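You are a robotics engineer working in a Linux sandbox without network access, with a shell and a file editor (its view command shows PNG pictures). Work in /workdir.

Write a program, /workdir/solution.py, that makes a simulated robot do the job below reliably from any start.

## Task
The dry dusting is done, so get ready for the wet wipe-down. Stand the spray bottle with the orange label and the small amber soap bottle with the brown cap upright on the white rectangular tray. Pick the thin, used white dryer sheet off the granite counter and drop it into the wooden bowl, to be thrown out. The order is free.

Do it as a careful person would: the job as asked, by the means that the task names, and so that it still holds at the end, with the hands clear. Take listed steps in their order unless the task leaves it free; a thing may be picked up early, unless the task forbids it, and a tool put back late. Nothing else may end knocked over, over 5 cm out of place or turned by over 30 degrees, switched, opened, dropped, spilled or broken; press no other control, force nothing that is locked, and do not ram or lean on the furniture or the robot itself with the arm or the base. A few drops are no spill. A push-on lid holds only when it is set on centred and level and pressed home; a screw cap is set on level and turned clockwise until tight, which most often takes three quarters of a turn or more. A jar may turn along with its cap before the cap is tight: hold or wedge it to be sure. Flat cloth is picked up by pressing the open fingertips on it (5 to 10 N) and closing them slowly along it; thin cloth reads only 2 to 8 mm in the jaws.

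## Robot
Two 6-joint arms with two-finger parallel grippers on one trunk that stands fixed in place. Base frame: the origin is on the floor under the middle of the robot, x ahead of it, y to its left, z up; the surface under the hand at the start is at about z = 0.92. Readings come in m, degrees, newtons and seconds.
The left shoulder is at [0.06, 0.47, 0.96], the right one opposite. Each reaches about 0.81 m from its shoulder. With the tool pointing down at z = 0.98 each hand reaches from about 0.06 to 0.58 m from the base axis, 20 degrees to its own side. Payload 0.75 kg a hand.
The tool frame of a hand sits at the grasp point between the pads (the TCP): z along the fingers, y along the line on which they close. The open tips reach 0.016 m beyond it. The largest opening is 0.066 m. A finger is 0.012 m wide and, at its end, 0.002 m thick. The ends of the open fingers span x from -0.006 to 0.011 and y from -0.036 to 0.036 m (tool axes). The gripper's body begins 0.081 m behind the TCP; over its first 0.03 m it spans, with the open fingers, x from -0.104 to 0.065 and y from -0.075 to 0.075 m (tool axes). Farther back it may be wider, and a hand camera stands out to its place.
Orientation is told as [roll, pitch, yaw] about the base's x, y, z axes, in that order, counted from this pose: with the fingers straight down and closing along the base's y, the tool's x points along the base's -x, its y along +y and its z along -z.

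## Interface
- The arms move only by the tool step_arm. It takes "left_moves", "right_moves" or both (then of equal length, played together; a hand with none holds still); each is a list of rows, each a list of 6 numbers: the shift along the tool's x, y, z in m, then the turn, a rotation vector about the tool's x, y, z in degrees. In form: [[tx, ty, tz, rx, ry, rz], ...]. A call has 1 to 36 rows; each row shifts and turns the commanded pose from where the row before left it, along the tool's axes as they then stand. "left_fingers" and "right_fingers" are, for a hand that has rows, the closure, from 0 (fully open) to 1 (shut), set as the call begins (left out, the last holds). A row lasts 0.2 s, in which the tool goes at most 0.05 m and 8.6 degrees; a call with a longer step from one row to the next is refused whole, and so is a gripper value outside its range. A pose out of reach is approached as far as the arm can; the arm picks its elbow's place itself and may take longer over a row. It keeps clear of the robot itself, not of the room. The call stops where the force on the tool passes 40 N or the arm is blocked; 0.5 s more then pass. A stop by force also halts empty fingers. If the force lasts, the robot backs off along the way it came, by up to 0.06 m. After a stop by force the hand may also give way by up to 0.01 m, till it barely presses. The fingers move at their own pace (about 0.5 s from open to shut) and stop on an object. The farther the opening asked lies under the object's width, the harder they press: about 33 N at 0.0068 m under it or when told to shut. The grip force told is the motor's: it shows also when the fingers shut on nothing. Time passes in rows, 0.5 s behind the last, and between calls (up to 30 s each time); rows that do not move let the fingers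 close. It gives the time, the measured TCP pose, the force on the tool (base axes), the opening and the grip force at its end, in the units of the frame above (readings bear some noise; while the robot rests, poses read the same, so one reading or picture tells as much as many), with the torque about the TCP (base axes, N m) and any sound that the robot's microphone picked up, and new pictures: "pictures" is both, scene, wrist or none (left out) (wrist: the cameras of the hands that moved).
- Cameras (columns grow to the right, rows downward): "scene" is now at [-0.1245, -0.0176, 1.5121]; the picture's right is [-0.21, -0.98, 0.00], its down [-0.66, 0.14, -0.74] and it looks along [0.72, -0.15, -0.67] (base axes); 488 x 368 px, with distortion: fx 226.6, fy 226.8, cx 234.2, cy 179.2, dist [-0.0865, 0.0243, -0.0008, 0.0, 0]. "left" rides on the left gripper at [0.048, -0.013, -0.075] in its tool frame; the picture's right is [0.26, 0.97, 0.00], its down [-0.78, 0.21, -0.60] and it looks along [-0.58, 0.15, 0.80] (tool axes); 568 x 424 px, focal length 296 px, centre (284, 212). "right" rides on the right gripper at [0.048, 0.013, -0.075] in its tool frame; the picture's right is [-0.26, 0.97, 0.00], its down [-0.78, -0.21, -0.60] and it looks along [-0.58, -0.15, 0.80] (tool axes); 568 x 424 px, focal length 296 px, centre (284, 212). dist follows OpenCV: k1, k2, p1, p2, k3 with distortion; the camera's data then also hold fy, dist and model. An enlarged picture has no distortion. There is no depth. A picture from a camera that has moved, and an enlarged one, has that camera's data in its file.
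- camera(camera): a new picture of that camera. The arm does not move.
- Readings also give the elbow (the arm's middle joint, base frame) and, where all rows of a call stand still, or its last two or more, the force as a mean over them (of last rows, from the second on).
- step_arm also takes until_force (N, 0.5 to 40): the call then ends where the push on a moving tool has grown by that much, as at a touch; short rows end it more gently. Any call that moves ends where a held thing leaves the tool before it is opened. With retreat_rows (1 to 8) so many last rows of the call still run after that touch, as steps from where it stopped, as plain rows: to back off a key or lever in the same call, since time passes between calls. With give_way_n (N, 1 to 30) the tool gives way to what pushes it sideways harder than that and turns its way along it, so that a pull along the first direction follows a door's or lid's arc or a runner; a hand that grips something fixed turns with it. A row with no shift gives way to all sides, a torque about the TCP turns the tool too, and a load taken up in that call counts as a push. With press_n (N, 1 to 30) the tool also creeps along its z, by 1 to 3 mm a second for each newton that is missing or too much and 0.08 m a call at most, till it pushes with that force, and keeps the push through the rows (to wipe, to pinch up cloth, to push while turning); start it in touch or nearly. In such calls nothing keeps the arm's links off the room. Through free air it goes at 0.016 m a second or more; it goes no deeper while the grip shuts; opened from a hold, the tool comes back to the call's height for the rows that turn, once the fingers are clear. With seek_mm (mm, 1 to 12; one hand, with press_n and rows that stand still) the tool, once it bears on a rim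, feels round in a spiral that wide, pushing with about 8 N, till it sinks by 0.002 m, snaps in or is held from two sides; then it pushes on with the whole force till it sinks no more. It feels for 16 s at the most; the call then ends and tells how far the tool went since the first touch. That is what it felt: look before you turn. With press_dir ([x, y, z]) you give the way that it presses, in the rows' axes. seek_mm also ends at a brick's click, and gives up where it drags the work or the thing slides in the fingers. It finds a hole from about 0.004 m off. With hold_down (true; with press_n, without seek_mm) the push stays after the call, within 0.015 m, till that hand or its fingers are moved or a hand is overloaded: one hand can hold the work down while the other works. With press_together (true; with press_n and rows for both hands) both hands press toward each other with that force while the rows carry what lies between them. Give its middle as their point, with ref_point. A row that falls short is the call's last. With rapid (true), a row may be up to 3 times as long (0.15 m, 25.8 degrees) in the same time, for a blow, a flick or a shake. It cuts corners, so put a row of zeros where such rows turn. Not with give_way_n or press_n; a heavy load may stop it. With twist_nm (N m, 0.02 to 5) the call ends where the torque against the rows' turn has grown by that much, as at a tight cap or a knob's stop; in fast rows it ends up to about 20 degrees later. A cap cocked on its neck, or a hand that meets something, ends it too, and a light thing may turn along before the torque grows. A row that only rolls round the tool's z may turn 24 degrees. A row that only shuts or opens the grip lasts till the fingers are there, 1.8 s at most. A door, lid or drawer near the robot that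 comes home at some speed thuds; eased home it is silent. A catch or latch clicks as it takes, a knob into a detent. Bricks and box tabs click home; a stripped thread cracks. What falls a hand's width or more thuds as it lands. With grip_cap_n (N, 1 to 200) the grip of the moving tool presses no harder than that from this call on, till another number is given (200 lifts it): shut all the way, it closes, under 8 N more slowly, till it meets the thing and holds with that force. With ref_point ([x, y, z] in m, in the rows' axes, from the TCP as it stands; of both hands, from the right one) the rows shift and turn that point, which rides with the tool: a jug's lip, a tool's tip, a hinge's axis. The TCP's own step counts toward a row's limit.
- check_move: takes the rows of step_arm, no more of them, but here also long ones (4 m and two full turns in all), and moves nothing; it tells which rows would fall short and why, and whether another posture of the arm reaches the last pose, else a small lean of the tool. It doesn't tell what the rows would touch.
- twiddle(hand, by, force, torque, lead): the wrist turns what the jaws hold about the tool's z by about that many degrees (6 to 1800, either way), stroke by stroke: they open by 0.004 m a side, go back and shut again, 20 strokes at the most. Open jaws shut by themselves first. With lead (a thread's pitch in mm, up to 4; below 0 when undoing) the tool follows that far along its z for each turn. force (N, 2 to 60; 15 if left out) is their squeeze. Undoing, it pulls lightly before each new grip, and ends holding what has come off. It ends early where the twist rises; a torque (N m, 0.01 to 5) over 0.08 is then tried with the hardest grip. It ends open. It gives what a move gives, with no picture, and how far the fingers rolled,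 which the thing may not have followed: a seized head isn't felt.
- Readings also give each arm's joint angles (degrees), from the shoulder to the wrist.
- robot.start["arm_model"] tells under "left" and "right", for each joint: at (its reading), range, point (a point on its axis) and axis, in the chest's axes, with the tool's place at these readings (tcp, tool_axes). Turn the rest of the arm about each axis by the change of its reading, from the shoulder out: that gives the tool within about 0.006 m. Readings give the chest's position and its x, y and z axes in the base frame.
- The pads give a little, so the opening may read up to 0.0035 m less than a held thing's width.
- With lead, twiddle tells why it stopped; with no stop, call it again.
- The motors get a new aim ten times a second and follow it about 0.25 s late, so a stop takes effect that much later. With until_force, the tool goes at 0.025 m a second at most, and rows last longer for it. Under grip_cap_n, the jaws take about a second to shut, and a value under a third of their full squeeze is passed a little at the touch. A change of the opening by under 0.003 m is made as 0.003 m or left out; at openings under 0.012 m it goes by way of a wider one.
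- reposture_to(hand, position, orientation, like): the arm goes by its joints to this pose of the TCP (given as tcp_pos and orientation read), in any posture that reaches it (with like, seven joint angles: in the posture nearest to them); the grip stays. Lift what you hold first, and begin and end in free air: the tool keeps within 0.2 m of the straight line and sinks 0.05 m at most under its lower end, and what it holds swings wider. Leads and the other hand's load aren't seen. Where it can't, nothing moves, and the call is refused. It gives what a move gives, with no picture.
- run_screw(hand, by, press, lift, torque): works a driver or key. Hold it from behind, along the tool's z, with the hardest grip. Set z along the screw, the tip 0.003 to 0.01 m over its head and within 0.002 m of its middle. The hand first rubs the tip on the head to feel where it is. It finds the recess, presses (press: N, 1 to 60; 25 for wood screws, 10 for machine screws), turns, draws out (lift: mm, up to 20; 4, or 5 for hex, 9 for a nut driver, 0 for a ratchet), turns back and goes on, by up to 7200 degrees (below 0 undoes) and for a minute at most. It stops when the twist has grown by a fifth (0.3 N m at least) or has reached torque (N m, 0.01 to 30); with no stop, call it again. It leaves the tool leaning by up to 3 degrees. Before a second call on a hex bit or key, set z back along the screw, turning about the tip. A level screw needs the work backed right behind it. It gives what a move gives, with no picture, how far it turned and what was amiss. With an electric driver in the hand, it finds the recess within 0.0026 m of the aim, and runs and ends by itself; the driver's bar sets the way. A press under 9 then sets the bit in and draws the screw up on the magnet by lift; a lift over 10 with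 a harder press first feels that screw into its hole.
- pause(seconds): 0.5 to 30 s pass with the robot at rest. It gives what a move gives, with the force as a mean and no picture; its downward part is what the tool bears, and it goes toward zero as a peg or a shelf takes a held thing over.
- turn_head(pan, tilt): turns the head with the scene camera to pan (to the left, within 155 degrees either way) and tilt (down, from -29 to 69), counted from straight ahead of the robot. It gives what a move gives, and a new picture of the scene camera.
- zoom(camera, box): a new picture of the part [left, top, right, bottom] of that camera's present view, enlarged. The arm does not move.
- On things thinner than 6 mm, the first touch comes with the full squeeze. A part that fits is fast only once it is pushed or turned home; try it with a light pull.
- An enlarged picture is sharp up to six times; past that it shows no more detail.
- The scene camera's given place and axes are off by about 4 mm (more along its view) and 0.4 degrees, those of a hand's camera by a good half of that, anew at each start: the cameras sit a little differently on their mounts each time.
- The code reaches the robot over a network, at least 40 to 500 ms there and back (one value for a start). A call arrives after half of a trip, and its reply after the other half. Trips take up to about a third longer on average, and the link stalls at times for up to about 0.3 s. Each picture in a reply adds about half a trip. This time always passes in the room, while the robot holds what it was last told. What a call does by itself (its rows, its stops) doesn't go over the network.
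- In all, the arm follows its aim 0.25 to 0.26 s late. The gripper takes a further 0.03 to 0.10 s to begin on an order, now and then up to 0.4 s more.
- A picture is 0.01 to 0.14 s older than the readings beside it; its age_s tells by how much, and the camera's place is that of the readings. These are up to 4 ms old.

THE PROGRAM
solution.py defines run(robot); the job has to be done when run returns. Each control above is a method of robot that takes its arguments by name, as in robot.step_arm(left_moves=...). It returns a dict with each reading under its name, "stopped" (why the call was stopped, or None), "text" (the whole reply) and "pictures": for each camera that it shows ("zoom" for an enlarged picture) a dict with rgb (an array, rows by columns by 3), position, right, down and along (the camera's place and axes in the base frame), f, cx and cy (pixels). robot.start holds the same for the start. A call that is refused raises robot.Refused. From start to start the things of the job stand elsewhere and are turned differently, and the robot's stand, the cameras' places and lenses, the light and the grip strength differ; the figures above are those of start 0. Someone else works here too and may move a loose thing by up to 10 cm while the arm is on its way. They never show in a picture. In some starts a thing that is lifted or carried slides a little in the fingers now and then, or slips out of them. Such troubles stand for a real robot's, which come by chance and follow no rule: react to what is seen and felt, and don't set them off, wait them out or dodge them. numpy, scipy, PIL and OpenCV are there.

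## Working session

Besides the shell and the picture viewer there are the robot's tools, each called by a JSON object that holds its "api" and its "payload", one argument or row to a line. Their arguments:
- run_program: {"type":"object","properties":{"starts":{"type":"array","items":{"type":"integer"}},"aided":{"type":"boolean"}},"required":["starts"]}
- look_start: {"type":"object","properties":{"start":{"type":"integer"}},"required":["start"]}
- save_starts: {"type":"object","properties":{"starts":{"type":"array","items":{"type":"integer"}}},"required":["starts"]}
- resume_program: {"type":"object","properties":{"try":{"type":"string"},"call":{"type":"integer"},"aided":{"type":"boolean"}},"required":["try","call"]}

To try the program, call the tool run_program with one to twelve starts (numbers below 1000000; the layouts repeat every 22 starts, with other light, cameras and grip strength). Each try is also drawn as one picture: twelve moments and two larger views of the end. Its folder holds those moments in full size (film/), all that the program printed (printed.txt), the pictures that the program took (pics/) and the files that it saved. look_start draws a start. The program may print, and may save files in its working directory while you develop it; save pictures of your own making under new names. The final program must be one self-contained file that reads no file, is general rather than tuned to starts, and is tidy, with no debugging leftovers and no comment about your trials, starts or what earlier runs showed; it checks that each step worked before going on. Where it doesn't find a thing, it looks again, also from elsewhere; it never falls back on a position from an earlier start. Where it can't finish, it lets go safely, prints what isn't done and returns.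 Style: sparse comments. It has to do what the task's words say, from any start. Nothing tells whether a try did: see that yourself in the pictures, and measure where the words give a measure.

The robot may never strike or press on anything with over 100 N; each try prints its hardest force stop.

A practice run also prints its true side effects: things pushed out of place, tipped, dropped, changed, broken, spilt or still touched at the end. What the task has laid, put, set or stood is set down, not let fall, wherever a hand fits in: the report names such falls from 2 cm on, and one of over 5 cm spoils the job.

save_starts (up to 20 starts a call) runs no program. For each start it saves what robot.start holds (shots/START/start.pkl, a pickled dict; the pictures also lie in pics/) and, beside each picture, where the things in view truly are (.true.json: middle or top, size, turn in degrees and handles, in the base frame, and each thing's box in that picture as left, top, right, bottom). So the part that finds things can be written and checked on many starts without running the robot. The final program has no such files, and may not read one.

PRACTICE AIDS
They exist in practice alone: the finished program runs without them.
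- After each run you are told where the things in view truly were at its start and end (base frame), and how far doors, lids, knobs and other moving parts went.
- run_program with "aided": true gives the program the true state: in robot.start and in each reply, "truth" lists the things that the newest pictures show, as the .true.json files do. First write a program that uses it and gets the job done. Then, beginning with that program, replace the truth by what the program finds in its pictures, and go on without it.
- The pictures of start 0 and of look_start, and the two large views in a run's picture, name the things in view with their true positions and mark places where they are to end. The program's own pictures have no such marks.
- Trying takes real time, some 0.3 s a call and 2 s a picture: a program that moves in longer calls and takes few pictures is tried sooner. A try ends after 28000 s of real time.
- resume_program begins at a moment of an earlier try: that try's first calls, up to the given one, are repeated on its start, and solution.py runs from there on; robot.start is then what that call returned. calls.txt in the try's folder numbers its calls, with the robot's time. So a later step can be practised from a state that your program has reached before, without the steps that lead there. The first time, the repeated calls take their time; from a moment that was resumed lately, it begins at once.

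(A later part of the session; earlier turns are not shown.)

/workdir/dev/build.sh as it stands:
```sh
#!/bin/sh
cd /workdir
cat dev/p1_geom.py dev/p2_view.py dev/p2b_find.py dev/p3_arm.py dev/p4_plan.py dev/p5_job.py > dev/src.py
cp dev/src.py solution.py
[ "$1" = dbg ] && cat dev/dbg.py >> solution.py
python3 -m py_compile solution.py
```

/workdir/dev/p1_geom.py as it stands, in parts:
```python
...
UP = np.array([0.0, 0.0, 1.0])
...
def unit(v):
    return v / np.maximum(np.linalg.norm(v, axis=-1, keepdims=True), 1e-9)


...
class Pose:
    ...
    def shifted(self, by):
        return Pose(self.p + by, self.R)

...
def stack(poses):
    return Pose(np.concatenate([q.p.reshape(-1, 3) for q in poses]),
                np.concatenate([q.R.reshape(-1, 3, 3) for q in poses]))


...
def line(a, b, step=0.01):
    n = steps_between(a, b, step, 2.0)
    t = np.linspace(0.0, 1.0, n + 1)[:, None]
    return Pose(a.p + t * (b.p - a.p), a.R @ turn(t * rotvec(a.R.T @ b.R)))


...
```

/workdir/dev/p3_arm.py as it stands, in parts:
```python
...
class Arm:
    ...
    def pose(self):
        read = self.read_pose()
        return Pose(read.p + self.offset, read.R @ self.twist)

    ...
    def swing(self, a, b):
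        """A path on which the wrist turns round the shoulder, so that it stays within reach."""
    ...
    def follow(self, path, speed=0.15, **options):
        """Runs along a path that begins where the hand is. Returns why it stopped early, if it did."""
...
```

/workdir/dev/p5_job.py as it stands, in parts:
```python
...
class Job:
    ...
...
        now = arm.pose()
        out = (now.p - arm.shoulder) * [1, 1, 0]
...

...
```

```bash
            if np.isfinite(cost):
                more, release = best_release(arm, bottle.moved(grasp, TOOL), spots, space)
                cost += more + 0.01 * (dips[-1] - dip) + 0.5 * np.linalg.norm(release.p - grasp.p)
                plans.append(Transfer(cost, arm, bottle, grasp, release))
    return cheapest(plans)


def cheapest(plans):
    return min((p for p in plans if p is not None and np.isfinite(p.cost)), key=lambda p: p.cost, default=None)


def tray_spots(tray, alongs=np.linspace(-0.072, 0.072, 9)):
    return np.array([[*tray.spot(along, across), 10 * abs(across) + 12 * max(abs(along) - 0.055, 0)]
                     for along, across in grid(alongs, [-0.024, -0.012, 0.0, 0.012, 0.024])])


def counter_spots(near, tray, sheet):
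    """Free places on the counter, the cheaper the nearer they are to a point."""
    spots = grid(np.arange(0.36, 0.6, 0.04), np.arange(-0.44, 0.45, 0.04), [COUNTER])
    spots = spots[tray.margin(spots) < -0.06]
    if sheet is not None:
        spots = spots[cKDTree(sheet.points).query(spots)[0] > 0.045]
    return np.c_[spots, 8 * apart(spots, near)]


@dataclass
class Pinch:
    """Where one arm sets its open fingertips on the sheet."""
    cost: float
    arm: Arm
    pose: Pose


def plan_pinch(arms, sheet, bowl, space):
    """A pinch near the sheet's middle and, where the arm can, along its length, which gathers it most."""
    flat = sheet.points[~sheet.in_bowl | (apart(sheet.points, bowl.middle) < 0.05)]
    if not len(flat):
        return None
    tree, middle, plans = cKDTree(flat[:, :2]), sheet.middle, []
    spots = middle + grid(*[np.arange(-0.084, 0.085, 0.012)] * 2, [0.017])
    spots = spots[tree.query(spots[:, :2])[0] < 0.004]
    tips = np.array([[0.005, y, 0.017] for y in (-0.04, -0.02, 0.02, 0.04)])
    for arm in arms:
        if not len(spots) or into_bowl(arm, bowl, space) is None:
            continue
        for dip in np.radians([88, 78, 68, 58, 48]):
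            poses, off_line = hands_round(arm, spots, dip)
            off_sheet = tree.query((poses.p[:, None] + tips @ poses.R.transpose(0, 2, 1))[..., :2])[0].max(axis=1)
            balls, room = arm.shape(poses)
            room = np.minimum(room, arm.posture(poses.backed(0.07))[2])
            gap = np.minimum(space.to_things(balls), space.to_surfaces(balls[:, 8:]))
            costs = (risk(room - 3, gap) + 60 * off_sheet + 25 * apart(poses.p, middle) + 0.1 * off_line ** 2
                     + 1.2 * (np.pi / 2 - dip) ** 2 - 0.4 * (poses.R[..., 1] @ sheet.lengthwise) ** 2)
            plans.append(Pinch(costs.min(), arm, poses[int(np.argmin(costs))]))
    return cheapest(plans)


def into_bowl(arm, bowl, space):
    """A pose high over the bowl's middle and one as deep in it as the hand fits, or None."""
    plans = []
    for dip, depth in grid(np.radians([88, 78, 68, 58, 48, 38]), [0.018, 0.01, 0.0, -0.015, -0.03]):
        lows, off_line = hands_round(arm, bowl.middle[None] - depth * UP, dip)
        highs = lows.shifted((0.11 + depth) * UP)
        costs = pose_risk(arm, [lows, highs], space, 0.04) + 0.2 * off_line ** 2 + 0.5 * (np.pi / 2 - dip) ** 2 - 50 * depth
        best = int(np.argmin(costs))
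        plans.append((costs[best], highs[best], lows[best]))
    cost, high, low = min(plans, key=lambda plan: plan[0])
    return (high, low) if np.isfinite(cost) else None
'''
open('p4_plan.py', 'w').write(s)

s = open('p5_job.py').read()
s = s.replace('arm.reading("grip_width")', 'arm.opening')
s = s[:s.index("def identify(")] + '''def identify(views, kind, tray, near=None):
    """A bottle, standing or lying, if one is seen well enough."""
    found = find_bottle(views, kind, tray, near)
    if found is None or found.score < 0.62:
        fallen = find_bottle(views, kind, tray, near, lying=True)
        found = max((b for b in (found, fallen) if b is not None), key=lambda b: b.score, default=None)
    if found is None or found.score < 0.45:
        return None
    return replace(found, nozzle=nozzle_way(views, found)) if kind.has_nozzle else found


def first(results):
    return next((result for result in results if result is not None), None)


class Job:
    MOST_TRIES = 5

    def __init__(self, robot):
        self.link = Link(robot)
        self.arms = [Arm(self.link, side) for side in ("left", "right")]
        self.eyes = Eyes(self.link, self.arms)
        self.tray = self.bowl = self.sheet = None
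        self.bottles, self.clutter = {}, np.zeros((0, 4))
        self.held = None
        self.tries = {SPRAY: 0, SOAP: 0, Sheet: 0}

    def space(self, without=None, bottles=None):
        bottles = self.bottles.values() if bottles is None else bottles
        balls = [b.balls() for b in bottles if b.kind is not without] + [self.clutter]
        return Space(self.tray, balls + ([] if self.bowl is None else [self.bowl.balls()]))

    def go(self, arm, goal):
        arm.run(route(arm, arm.pose(), goal, self.space()), 0.18)

    def look(self, elsewhere=False):
        """Finds everything anew, if asked also from other places."""
        views = self.eyes.survey()
        if elsewhere:
            views += self.views_from_elsewhere()
        scene = views[0]
        self.tray, self.bottles = first(find_tray([view]) for view in views), {}
        for kind in (SPRAY, SOAP):
            bottle = identify(views, kind, self.tray)
            if bottle is not None:
                self.bottles[kind] = bottle
                for view in views:
                    view.cover_balls(bottle.balls())
        self.tray = find_tray([scene]) or self.tray
        self.bowl = first(find_bowl(view) for view in views)
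        if self.tray is not None:
            for view in views:
                view.cover_hull(self.tray.corners(), 0.0)
        self.sheet = first(find_sheet(view, self.bowl) for view in (views if elsewhere else [scene]))
        if self.sheet is not None:
            scene.cover_hull(self.sheet.points, 0.0)
        if self.bowl is not None:
            scene.cover_hull(np.concatenate([self.bowl.ring(0.1), self.bowl.ring(0.07, 0.052)]), 0.0)
        self.clutter = find_clutter(views)

    def views_from_elsewhere(self):
        views = []
        for arm in self.arms:
            try:
                for ahead, inward, heading, dip in ((0.24, 0.2, 0.7, 80), (0.32, 0.02, 1.4, 72)):
                    place = arm.shoulder + [ahead, -inward * arm.outward, 0.26]
                    self.go(arm, Pose(place, tool_axes(-heading * arm.outward, np.radians(dip))))
                    views.append(self.eyes.hand_view(arm))
            except Trouble as trouble:
                print(trouble)
            self.withdraw(arm)
        return views

    def sight(self, arm, point, without=None, size=0.42):
        views = [self.eyes.close_up(point, size), self.eyes.hand_view(arm)]
        for view in views:
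            for bottle in self.bottles.values():
                if bottle.kind is not without:
                    view.cover_balls(bottle.balls())
        return views

    def is_placed(self, kind):
        bottle = self.bottles.get(kind)
        return (bottle is not None and self.tray is not None and bottle.upright and bottle.foot[2] > COUNTER + 0.02
                and self.tray.margin(bottle.foot) > kind.radius(0) + 0.006)

    def sheet_in_bowl(self):
        return self.sheet is not None and self.sheet.in_bowl.mean() > 0.85

    def undone(self):
        return ([f"the {kind.name} is not seen standing on the tray" for kind in (SPRAY, SOAP) if not self.is_placed(kind)]
                + ([] if self.sheet_in_bowl() else ["the dryer sheet is not seen in the bowl"]))

    # The bottles

    def choose_transfer(self):
        """The next bottle to move, chosen so that the other can follow."""
        if self.tray is None:
            return None
        waiting = [b for b in self.bottles.values() if not self.is_placed(b.kind) and self.tries[b.kind] < self.MOST_TRIES]
        plans = []
        for bottle in waiting:
            space, other = self.space(bottle.kind), first(b for b in self.bottles.values() if b is not bottle)
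            if other is not None and other not in waiting:
                plans.append(plan_transfer(self.arms, bottle, tray_spots(self.tray), space))
                continue
            for ends in np.outer([-1, 1], [0.055, 0.068]):
                plan = plan_transfer(self.arms, bottle, tray_spots(self.tray, ends), space)
                if plan is not None and other is not None:
                    then = plan_transfer(self.arms, other, tray_spots(self.tray, -ends), self.space(bottles=[plan.placed]))
                    plan.cost += 20.0 if then is None else then.cost
                plans.append(plan)
        return cheapest(plans) or cheapest(self.plan_relay(bottle) for bottle in waiting)

    def plan_relay(self, bottle):
        """A way to stand a bottle on the counter, at a place from which it can go on to the tray."""
        space = self.space(bottle.kind)
        spots = counter_spots((bottle.foot + self.tray.middle) / 2, self.tray, self.sheet)
        for spot in spots[np.argsort(spots[:, 3])][:25]:
            plan = plan_transfer(self.arms, bottle, spot[None], space)
            if plan is not None and plan_transfer(self.arms, plan.placed, tray_spots(self.tray), space) is not None:
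                return plan
        return None

    def confirm(self, arm, bottle):
        """The bottle, measured anew from close by; it must still be where it was."""
        kind = bottle.kind
        views = self.sight(arm, bottle.at(0.1), kind)
        seen = find_bottle(views, kind, self.tray, bottle.at(kind.height / 2), lying=not bottle.upright)
        if seen is None or seen.score < 0.4:
            raise Trouble(f"the {kind.name} is no longer seen at its place")
        seen = self.bottles[kind] = replace(seen, nozzle=bottle.nozzle)
        if np.linalg.norm(seen.at(kind.grip_height) - bottle.at(kind.grip_height)) > 0.018 or dot(seen.axis, bottle.axis) < 0.96:
            raise Trouble(f"the {kind.name} is not where it was")
        return seen

    def take(self, plan):
        arm, bottle, grasp, kind = plan.arm, plan.bottle, plan.grasp, plan.bottle.kind
        self.go(arm, vantage(grasp, bottle))
        for distance in (0.055, 0.0, 0.0):
            seen = self.confirm(arm, bottle)
            swing, grip = onto(bottle.axis, seen.axis), kind.grip_height
            bottle, grasp = seen, Pose(seen.at(grip) + swing @ (grasp.p - bottle.at(grip)), swing @ grasp.R)
            if np.linalg.norm(grasp.backed(distance).p - arm.pose().p) > 0.004:
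                arm.slide(grasp.backed(distance), 0.07 if distance else 0.04, within=0.003)
        width = arm.grip(1.0, rows=5, grip_cap_n=40)
        if abs(width + 0.002 - 2 * kind.radius(kind.grip_height)) > 0.008:
            raise Trouble(f"the fingers shut to {width:.3f} m, which is not the {kind.name}")
        self.held = bottle.moved(arm.pose(), TOOL)

    def check_hold(self, arm):
        """Measures how the bottle now sits in the fingers, and returns it."""
        kind, bottle = self.held.kind, self.held.moved(TOOL, arm.pose())
        seen = fit_held(self.sight(arm, bottle.at(0.08), kind), bottle, arm.pose())
        if arm.opening < 0.012:
            raise Trouble(f"the {kind.name} has slipped out of the fingers")
        if seen.score > 0.35:
            bottle, self.held = seen, seen.moved(arm.pose(), TOOL)
        self.bottles[kind] = bottle
        return bottle

    def tray_has_changed(self):
        """Looks whether the tray and the other bottle are still where they were."""
        view, before = self.eyes.close_up(self.tray.middle + 0.04 * UP, 0.65), self.tray
        view.cover_balls(self.bottles[self.held.kind].balls())
        changed = False
        for bottle in [b for b in self.bottles.values() if b.kind is not self.held.kind]:
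            seen = find_bottle([view], bottle.kind, self.tray, bottle.foot) if bottle.upright else None
            there = likeness([view], bottle.kind, bottle.foot[None], bottle.axis[None], 0.005)[0]
            if seen is not None and seen.score > max(0.6, there + 0.3) and apart(seen.foot, bottle.foot) > 0.015:
                self.bottles[bottle.kind], changed = replace(seen, nozzle=bottle.nozzle), True
            view.cover_balls(self.bottles[bottle.kind].balls())
        self.tray = find_tray([view], before)
        return changed or self.tray is not before

    def release_on(self, arm, spots):
        """The spot and the hand's axes with which the held bottle can best be stood."""
        cost, release = best_release(arm, self.held, spots, self.space(self.held.kind))
        if not np.isfinite(cost):
            raise Trouble(f"no free place for the {self.held.kind.name}")
        return self.held.moved(TOOL, release).foot, release.R

    def standing(self, spot, axes):
        axes = onto(axes @ self.held.axis, UP) @ axes
        return Pose(spot - axes @ self.held.foot, axes)

    def carry(self, arm, spot, axes):
        goal = self.standing(spot + CARRY_OVER * UP, axes)
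        arm.run(route(arm, arm.pose(), goal, self.space(self.held.kind), self.held.balls(), arm.opening), 0.1)
        self.check_hold(arm)

    def lower(self, arm, gap):
        """Goes down until the arm is held back by what it sets down."""
        asked = 0.0
        for step in (max(gap, 0.0) + 0.004, 0.005, 0.005, 0.005, 0.005, 0.005):
            before = arm.pose().p[2]
            arm.slide(arm.pose().shifted(-step * UP), 0.02)
            asked += step
            if asked > gap + 0.005 and before - arm.pose().p[2] < 0.4 * step:
                return

    def set_down(self, arm, spot, axes):
        for _ in range(3):
            arm.slide(self.standing(spot + 0.012 * UP, axes), 0.04, within=0.003)
            self.lower(arm, self.held.moved(TOOL, arm.pose()).foot[2] - spot[2])
            bottle = self.check_hold(arm)
            if bottle.foot[2] - spot[2] < 0.008 and bottle.axis[2] > np.cos(np.radians(6)):
                break
        self.held = None
        arm.grip(0.0)
        arm.slide(arm.pose().backed(0.1))

    def transfer(self, plan):
        arm, kind, spot, axes = plan.arm, plan.bottle.kind, plan.placed.foot, plan.release.R
        print(f"the {arm.side} hand takes the {kind.name}")
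        self.tries[kind] += 1
        self.take(plan)
        rise = max(spot[2] - plan.bottle.foot[2], 0.0) + CARRY_OVER if plan.bottle.upright else 0.06
        arm.slide(arm.pose().shifted(rise * UP), within=0.008)
        self.check_hold(arm)
        for leg in range(4):
            if spot[2] > COUNTER + 0.02 and self.tray_has_changed():
                spots = tray_spots(self.tray)
                if not self.is_placed(SOAP if kind is SPRAY else SPRAY):
                    spots[:, 3] += 2.0 * (apart(spots, self.tray.middle) < 0.05)
                spot, axes = self.release_on(arm, spots)
            elif leg:
                break
            self.carry(arm, spot, axes)
        self.set_down(arm, spot, axes)

    def put_aside(self, arm):
        """Stands a bottle that is still held on the nearest free place, or else lowers it where it is."""
        bottle = self.held.moved(TOOL, arm.pose())
        try:
            spot, axes = self.release_on(arm, counter_spots(bottle.foot, self.tray, self.sheet))
            self.carry(arm, spot, axes)
            self.set_down(arm, spot, axes)
        except Trouble:
            if self.held is not None and arm.opening > 0.012:
                self.lower(arm, Space(self.tray, []).to_surfaces(self.held.moved(TOOL, arm.pose()).balls()) + 0.008)

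    # The sheet

    def choose_pinch(self):
        if self.sheet is None or self.bowl is None or self.sheet_in_bowl() or self.tries[Sheet] >= self.MOST_TRIES:
            return None
        return plan_pinch(self.arms, self.sheet, self.bowl, self.space())

    def confirm_sheet(self, arm):
        view = self.sight(arm, self.sheet.middle)[0]
        view.cover_hull(self.tray.corners(), 0.0) if self.tray is not None else None
        seen = find_sheet(view, self.bowl, self.sheet.middle)
        expected = self.sheet.points[view.seen("sheet", self.sheet.points)[1]]
        if len(expected) > 0.4 * len(self.sheet.points):
            if seen is None or apart(seen.points.mean(axis=0), expected.mean(axis=0)) > 0.02:
                raise Trouble("the dryer sheet is not where it was")

    def check_pinch(self, arm, view):
        pose = arm.pose()
        at_tips = pose.p + grid([0.012, 0.018], np.linspace(-0.015, 0.015, 7), [0.016, 0.022]) @ pose.R.T
        if arm.opening < 0.001 and view.sample(view.maps["white"], at_tips).mean() < 0.5:
            raise Trouble("the dryer sheet is not in the fingers")

    def discard_sheet(self, plan):
        arm, pinch = plan.arm, plan.pose
        print(f"the {arm.side} hand takes the dryer sheet")
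        self.tries[Sheet] += 1
        self.go(arm, pinch.backed(0.07).shifted(0.02 * UP))
        self.confirm_sheet(arm)
        arm.slide(pinch.shifted(0.015 * UP), 0.05, within=0.006)
        pressing = {"press_n": 7, "press_dir": (-UP @ arm.pose().R).tolist()}
        arm.step(np.zeros((10, 6)), **pressing)
        arm.grip(1.0, rows=12, grip_cap_n=7, **pressing)
        arm.grip(1.0, rows=2, grip_cap_n=200)
        now = arm.pose()
        arm.run(arm.swing(now, now.shifted(0.14 * UP + 0.04 * level(bearing(arm.shoulder - now.p)))), 0.08)
        self.check_pinch(arm, self.eyes.hand_view(arm))
        for _ in range(4):
            poses = into_bowl(arm, self.bowl, self.space())
            if poses is None:
                raise Trouble("the bowl is out of reach")
            high, low = poses
            arm.run(route(arm, arm.pose(), high, self.space(), SHEET_BALLS, arm.opening), 0.1)
            scene, hand = self.sight(arm, self.bowl.middle + 0.03 * UP, size=0.55)
            self.check_pinch(arm, hand)
            before, self.bowl = self.bowl, find_bowl(scene, self.bowl.middle) or self.bowl
            if apart(before.middle, self.bowl.middle) < 0.012:
                break
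        arm.slide(low.shifted(0.04 * UP), 0.06, within=0.004)
        arm.slide(low, 0.04)
        arm.grip(0.4)
        arm.slide(high, 0.06)

    # The whole job

    def raise_to_rest(self, arm):
        now = arm.pose()
        out = (now.p - arm.shoulder) * [1, 1, 0]
        raised = now.shifted(max(0.045, 1.2 - now.p[2]) * UP - unit(out) * np.clip(np.linalg.norm(out) - 0.32, 0.0, 0.1))
        arm.follow(stack([line(now, raised), arm.swing(raised, arm.rest)]), 0.18)

    def withdraw(self, arm):
        """Lets go safely and takes the hand back to where it is clear of everything."""
        try:
            if self.held is not None and arm.opening > 0.012:
                self.put_aside(arm)
            self.held = None
            if arm.opening < WIDEST - 0.004:
                arm.grip(0.0)
            if any(np.linalg.norm(b.balls()[:, :3] - arm.pose().p, axis=1).min() < 0.06 for b in self.bottles.values()):
                arm.slide(arm.pose().backed(0.09))
            if np.linalg.norm(arm.pose().p - arm.rest.p) > 0.04:
                self.go(arm, arm.rest)
        except Trouble as trouble:
            print(trouble)
            self.held = None
            arm.grip(0.0)
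            self.raise_to_rest(arm)

    def work(self):
        """Tries the next step, if there is one that can be planned."""
        plan = self.choose_transfer() or self.choose_pinch()
        if plan is None:
            return False
        try:
            (self.transfer if isinstance(plan, Transfer) else self.discard_sheet)(plan)
        except Trouble as trouble:
            print(trouble)
        self.withdraw(plan.arm)
        return True

    def run(self):
        for arm in self.arms:
            self.raise_to_rest(arm)
        self.eyes.aim()
        idle = 0
        while idle < 3:
            self.look(elsewhere=idle > 0)
            if not self.undone():
                print("done: both bottles stand on the tray and the dryer sheet is in the bowl")
                return
            idle = 0 if self.work() else idle + 1
        print("not done:", "; ".join(self.undone()))


def run(robot):
    Job(robot).run()
'''
open('p5_job.py', 'w').write(s)
s = open('p4_plan.py').read()
s = s.replace('''@dataclass
class Pinch:''', '''SHEET_BALLS = np.c_[0.07 * level(np.linspace(-np.pi, np.pi, 10, endpoint=False)) + 0.016 * UP, np.full(10, 0.03)]


@dataclass
class Pinch:''')
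open('p4_plan.py', 'w').write(s)

s = open('dbg.py').read()
s = s[:s.index("_wrap(Job, 'look'")] + '''def _sh(h): return h and (h.middle, len(h.points) * 9e-6, round(float(h.in_bowl.mean()), 2))
_wrap(Job, 'look', lambda s, r, **k: L('LOOK', k, 'tray', s.tray, 'bowl', s.bowl, 'sheet', _sh(s.sheet), 'clutter', len(s.clutter), ''.join('\\n     ' + _b(b) for b in s.bottles.values())))
_wrap(Job, 'choose_transfer', lambda s, r: L('PLAN', r and (r.arm.side, r.bottle.kind.name, round(float(r.cost), 2), 'z', r.grasp.R[:, 2].round(2), 'to', r.placed.foot, r.release.R[:, 2].round(2))))
_wrap(Job, 'choose_pinch', lambda s, r: L('PINCH', r and (r.arm.side, round(float(r.cost), 2), r.pose.p, 'z', r.pose.R[:, 2].round(2), 'y', r.pose.R[:, 1].round(2))))
_wrap(Job, 'confirm', lambda s, r, *a: L('confirm', _b(r)))
_wrap(Job, 'take', lambda s, r, *a: L('took', _b(s.held)))
_wrap(Job, 'check_hold', lambda s, r, *a: L('hold', _b(s.held), 'world', r.foot, r.axis.round(3)))
_wrap(Job, 'tray_has_changed', lambda s, r: L('tray changed', r, s.tray))
_fs = find_sheet
def find_sheet(*a):
    r = _fs(*a); L('  find_sheet', _sh(r)); return r
_fb = find_bowl
def find_bowl(*a):
    r = _fb(*a); L('  find_bowl', r); return r
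_cu = Eyes.close_up
def _close(self, point, size=0.42):
    r = _cu(self, point, size)
    if size > 0.6: _dump('tray', [r])
    return r
Eyes.close_up = _close
'''
open('dbg.py', 'w').write(s)
EOF
./build.sh dbg && cat > t12.py <<'EOF'
# offline planning check on the true layouts, optionally with one thing moved
import json, time
from lib import *
from multiprocessing import Pool
class R: pass
def setup(s):
    r=R(); r.start=pickle.load(open(f'/workdir/shots/{s}/start.pkl','rb')); J=Job(r); T={}
    for c in ('scene','left','right'):
        for t in json.load(open(f'/workdir/shots/{s}/pics/000_{c}.true.json'))['things']:
            if 'centre' in t: T.setdefault(t['name'],np.array(t['centre']))
    J.tray=Tray(np.r_[T['decor riser'][:2],Tray.TOP],0.); J.bowl=Bowl(np.r_[T['wooden bowl'][:2],Bowl.RIM])
    J.bottles={SPRAY:Bottle(SPRAY,np.r_[T['surface spray bottle'][:2],COUNTER],UP,np.array([1.,0,0])),SOAP:Bottle(SOAP,np.r_[T['soap bottle'][:2],COUNTER],UP)}
    c=grid(np.arange(-.13,.13,.02),np.arange(-.11,.11,.02),np.arange(0,.25,.02))+J.tray.middle+[.251,.507,-.03]; J.clutter=np.c_[c,np.full(len(c),.014)]
    pts=grid(np.arange(-.045,.045,.003),np.arange(-.1,.1,.003),[0])+T['used dryer sheet']; J.sheet=Sheet(pts,np.zeros(len(pts),bool))
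    return J
def sim(J,o):
    t=time.time()
    for k in range(4):
        if all(J.is_placed(q) for q in (SPRAY,SOAP)): break
        p=J.choose_transfer()
        if p is None: o+=' NONE'; break
        a=p.arm; kind=p.bottle.kind
        try:
            r1=route(a,a.rest,vantage(p.grasp,p.bottle),J.space()); r2=route(a,p.grasp.shifted(.069*UP),p.release.shifted(.03*UP),J.space(kind),p.bottle.moved(p.grasp,TOOL).balls(),.04)
            J.bottles[kind]=p.placed; r3=route(a,p.release.backed(.1),a.rest,J.space())
            o+=f' | {kind.name[:4]} {a.side[0]} c{p.cost:.1f} dip{np.degrees(np.arcsin(-p.release.R[2,2])):.0f} h{np.degrees(bearing(p.grasp.R[:,2])):.0f}>{np.degrees(bearing(p.release.R[:,2])):.0f} {(p.placed.foot-J.tray.middle)[:2].round(3)} up{r2.p[:,2].max()-r2.p[0,2]:.2f}'
        except Trouble as e: o+=f' TROUBLE {e}'; J.bottles[kind]=p.placed
    q=J.choose_pinch()
    if q is None: o+=' | NONE sheet'
    else:
        hi,lo=into_bowl(q.arm,J.bowl,J.space())
        o+=f' | {q.arm.side[0]} dip{np.degrees(np.arcsin(-q.pose.R[2,2])):.0f} al{abs(q.pose.R[1,1]):.1f} {(q.pose.p-J.sheet.middle)[:2].round(3)} bowl dip{np.degrees(np.arcsin(-lo.R[2,2])):.0f} z{lo.p[2]:.3f}'
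    return o+f' {time.time()-t:.1f}s'
def one(s): return sim(setup(s),f'{s}:')
if __name__=='__main__':
    for o in Pool().map(one,range(22)): print(o)
    J=setup(0)
    for arm in J.arms:
        for ahead, inward, heading, dip in ((0.24, 0.2, 0.7, 80), (0.32, 0.02, 1.4, 72)):
            print(arm.posture(Pose(arm.shoulder + [ahead, -inward * arm.outward, 0.26], tool_axes(-heading * arm.outward, np.radians(dip))))[2])
EOF
nproc; OMP_NUM_THREADS=1 python3 t12.py
```

```text
2
0: | spra r c0.3 dip38 h37>14 [0.055 0.   ] up0.00 | soap r c0.2 dip44 h40>19 [-0.054  0.   ] up0.00 | l dip68 al0.7 [ 0. -0.] bowl dip88 z0.954 1.4s
1: | spra r c0.2 dip38 h31>42 [0.055 0.   ] up0.00 | soap l c0.1 dip44 h-51>-52 [-0.054  0.   ] up0.00 | l dip88 al1.0 [-0. -0.] bowl dip88 z0.954 1.3s
2: | spra r c0.3 dip38 h47>22 [0.055 0.   ] up0.00 | soap r c0.2 dip44 h28>29 [-0.054  0.   ] up0.00 | l dip78 al0.9 [-0. -0.] bowl dip88 z0.954 1.4s
3: | spra l c0.3 dip38 h-44>-51 [0.055 0.   ] up0.00 | soap l c0.2 dip44 h-33>-50 [-0.054  0.   ] up0.00 | l dip88 al1.0 [-0. -0.] bowl dip88 z0.954 1.3s
4: | spra r c0.4 dip38 h54>35 [0.055 0.   ] up0.00 | soap l c0.3 dip29 h-19>-50 [-0.054  0.   ] up0.00 | l dip88 al1.0 [ 0. -0.] bowl dip88 z0.954 1.3s
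5: | spra r c0.5 dip38 h47>39 [ 0.055 -0.   ] up0.00 | soap l c0.4 dip44 h23>-48 [-0.054  0.   ] up0.00 | l dip88 al1.0 [ 0. -0.] bowl dip88 z0.954 1.4s
6: | spra r c0.4 dip38 h38>18 [0.055 0.   ] up0.00 | soap r c0.3 dip36 h23>3 [-0.054  0.   ] up0.00 | l dip68 al0.9 [-0. -0.] bowl dip88 z0.954 1.1s
7: | spra r c0.2 dip38 h51>42 [0.055 0.   ] up0.00 | soap l c0.1 dip44 h-50>-52 [-0.054  0.   ] up0.00 | l dip88 al1.0 [-0. -0.] bowl dip88 z0.954 1.5s
8: | spra r c0.2 dip38 h51>42 [0.055 0.   ] up0.00 | soap l c0.1 dip44 h-42>-52 [-0.054  0.   ] up0.00 | l dip88 al1.0 [-0. -0.] bowl dip88 z0.954 1.4s
9: | soap r c0.2 dip44 h35>14 [0.055 0.   ] up0.00 | spra r c0.1 dip38 h37>19 [-0.054  0.   ] up0.00 | l dip68 al0.7 [ 0. -0.] bowl dip88 z0.954 1.2s
10: | spra r c0.3 dip38 h51>42 [ 0.055 -0.   ] up0.00 | soap l c0.2 dip44 h-12>-52 [-0.054  0.   ] up0.00 | l dip88 al1.0 [-0. -0.] bowl dip88 z0.954 1.4s
11: | spra r c0.2 dip38 h51>42 [0.055 0.   ] up0.00 | soap l c0.1 dip44 h-40>-52 [-0.054  0.   ] up0.00 | l dip88 al1.0 [-0. -0.] bowl dip88 z0.954 1.3s
12: | spra r c0.2 dip38 h47>39 [ 0.055 -0.   ] up0.00 | soap l c0.1 dip44 h-38>-48 [-0.054  0.   ] up0.00 | l dip88 al1.0 [ 0. -0.] bowl dip78 z0.954 1.4s
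13: | spra r c0.4 dip38 h48>38 [0.055 0.   ] up0.00 | soap l c0.3 dip36 h-6>-54 [-0.054  0.   ] up0.00 | l dip88 al1.0 [-0. -0.] bowl dip88 z0.954 1.3s
14: | spra r c0.4 dip38 h45>33 [0.055 0.   ] up0.00 | soap r c0.3 dip36 h37>51 [-0.054  0.   ] up0.00 | l dip88 al1.0 [-0. -0.] bowl dip88 z0.954 1.5s
15: | spra r c0.2 dip38 h51>42 [0.055 0.   ] up0.00 | soap l c0.1 dip44 h-41>-52 [-0.054  0.   ] up0.00 | l dip88 al1.0 [-0. -0.] bowl dip88 z0.954 1.4s
16: | soap r c0.3 dip44 h59>18 [0.055 0.   ] up0.00 | spra r c0.1 dip38 h38>23 [-0.054  0.   ] up0.00 | l dip68 al0.9 [-0. -0.] bowl dip88 z0.954 1.2s
17: | spra r c0.4 dip38 h38>18 [0.055 0.   ] up0.00 | soap r c0.3 dip36 h23>3 [-0.054  0.   ] up0.00 | l dip68 al0.9 [-0. -0.] bowl dip88 z0.954 1.2s
18: | spra r c0.3 dip38 h37>14 [0.055 0.   ] up0.00 | soap r c0.2 dip44 h17>19 [-0.054  0.   ] up0.00 | l dip68 al0.7 [ 0. -0.] bowl dip88 z0.954 1.3s
19: | spra r c0.2 dip38 h51>42 [0.055 0.   ] up0.00 | soap l c0.1 dip44 h-39>-52 [-0.054  0.   ] up0.00 | l dip88 al1.0 [-0. -0.] bowl dip88 z0.954 1.5s
20: | spra r c0.2 dip38 h51>42 [0.055 0.   ] up0.00 | soap l c0.1 dip44 h-43>-52 [-0.054  0.   ] up0.00 | l dip88 al1.0 [-0. -0.] bowl dip88 z0.954 1.5s
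21: | spra r c0.2 dip38 h47>22 [0.055 0.   ] up0.00 | soap r c0.2 dip44 h41>29 [-0.054  0.   ] up0.00 | l dip78 al0.9 [-0. -0.] bowl dip88 z0.954 1.5s
12.662392823538866
5.584843144578159
12.661661590100607
5.5847554671847774
```

```bash
cd /workdir/dev && python3 - <<'EOF'
s = open('p5_job.py').read()
old = s[s.index("    def raise_to_rest"):s.index("    def withdraw")]
new = '''    def raise_to_rest(self, arm):
        now = arm.pose()
        out = (now.p - arm.shoulder) * [1, 1, 0]
        raised = now.shifted(max(1.16 - now.p[2], 0.0) * UP)
        drawn_in = raised.shifted(0.045 * UP - unit(out) * max(np.linalg.norm(out) - 0.32, 0.0))
        arm.follow(stack([line(now, raised), line(raised, drawn_in), arm.swing(drawn_in, arm.rest)]), 0.18)

'''
s = s.replace(old, new)
open('p5_job.py', 'w').write(s)
EOF
./build.sh dbg
```

```text
(no output)
```

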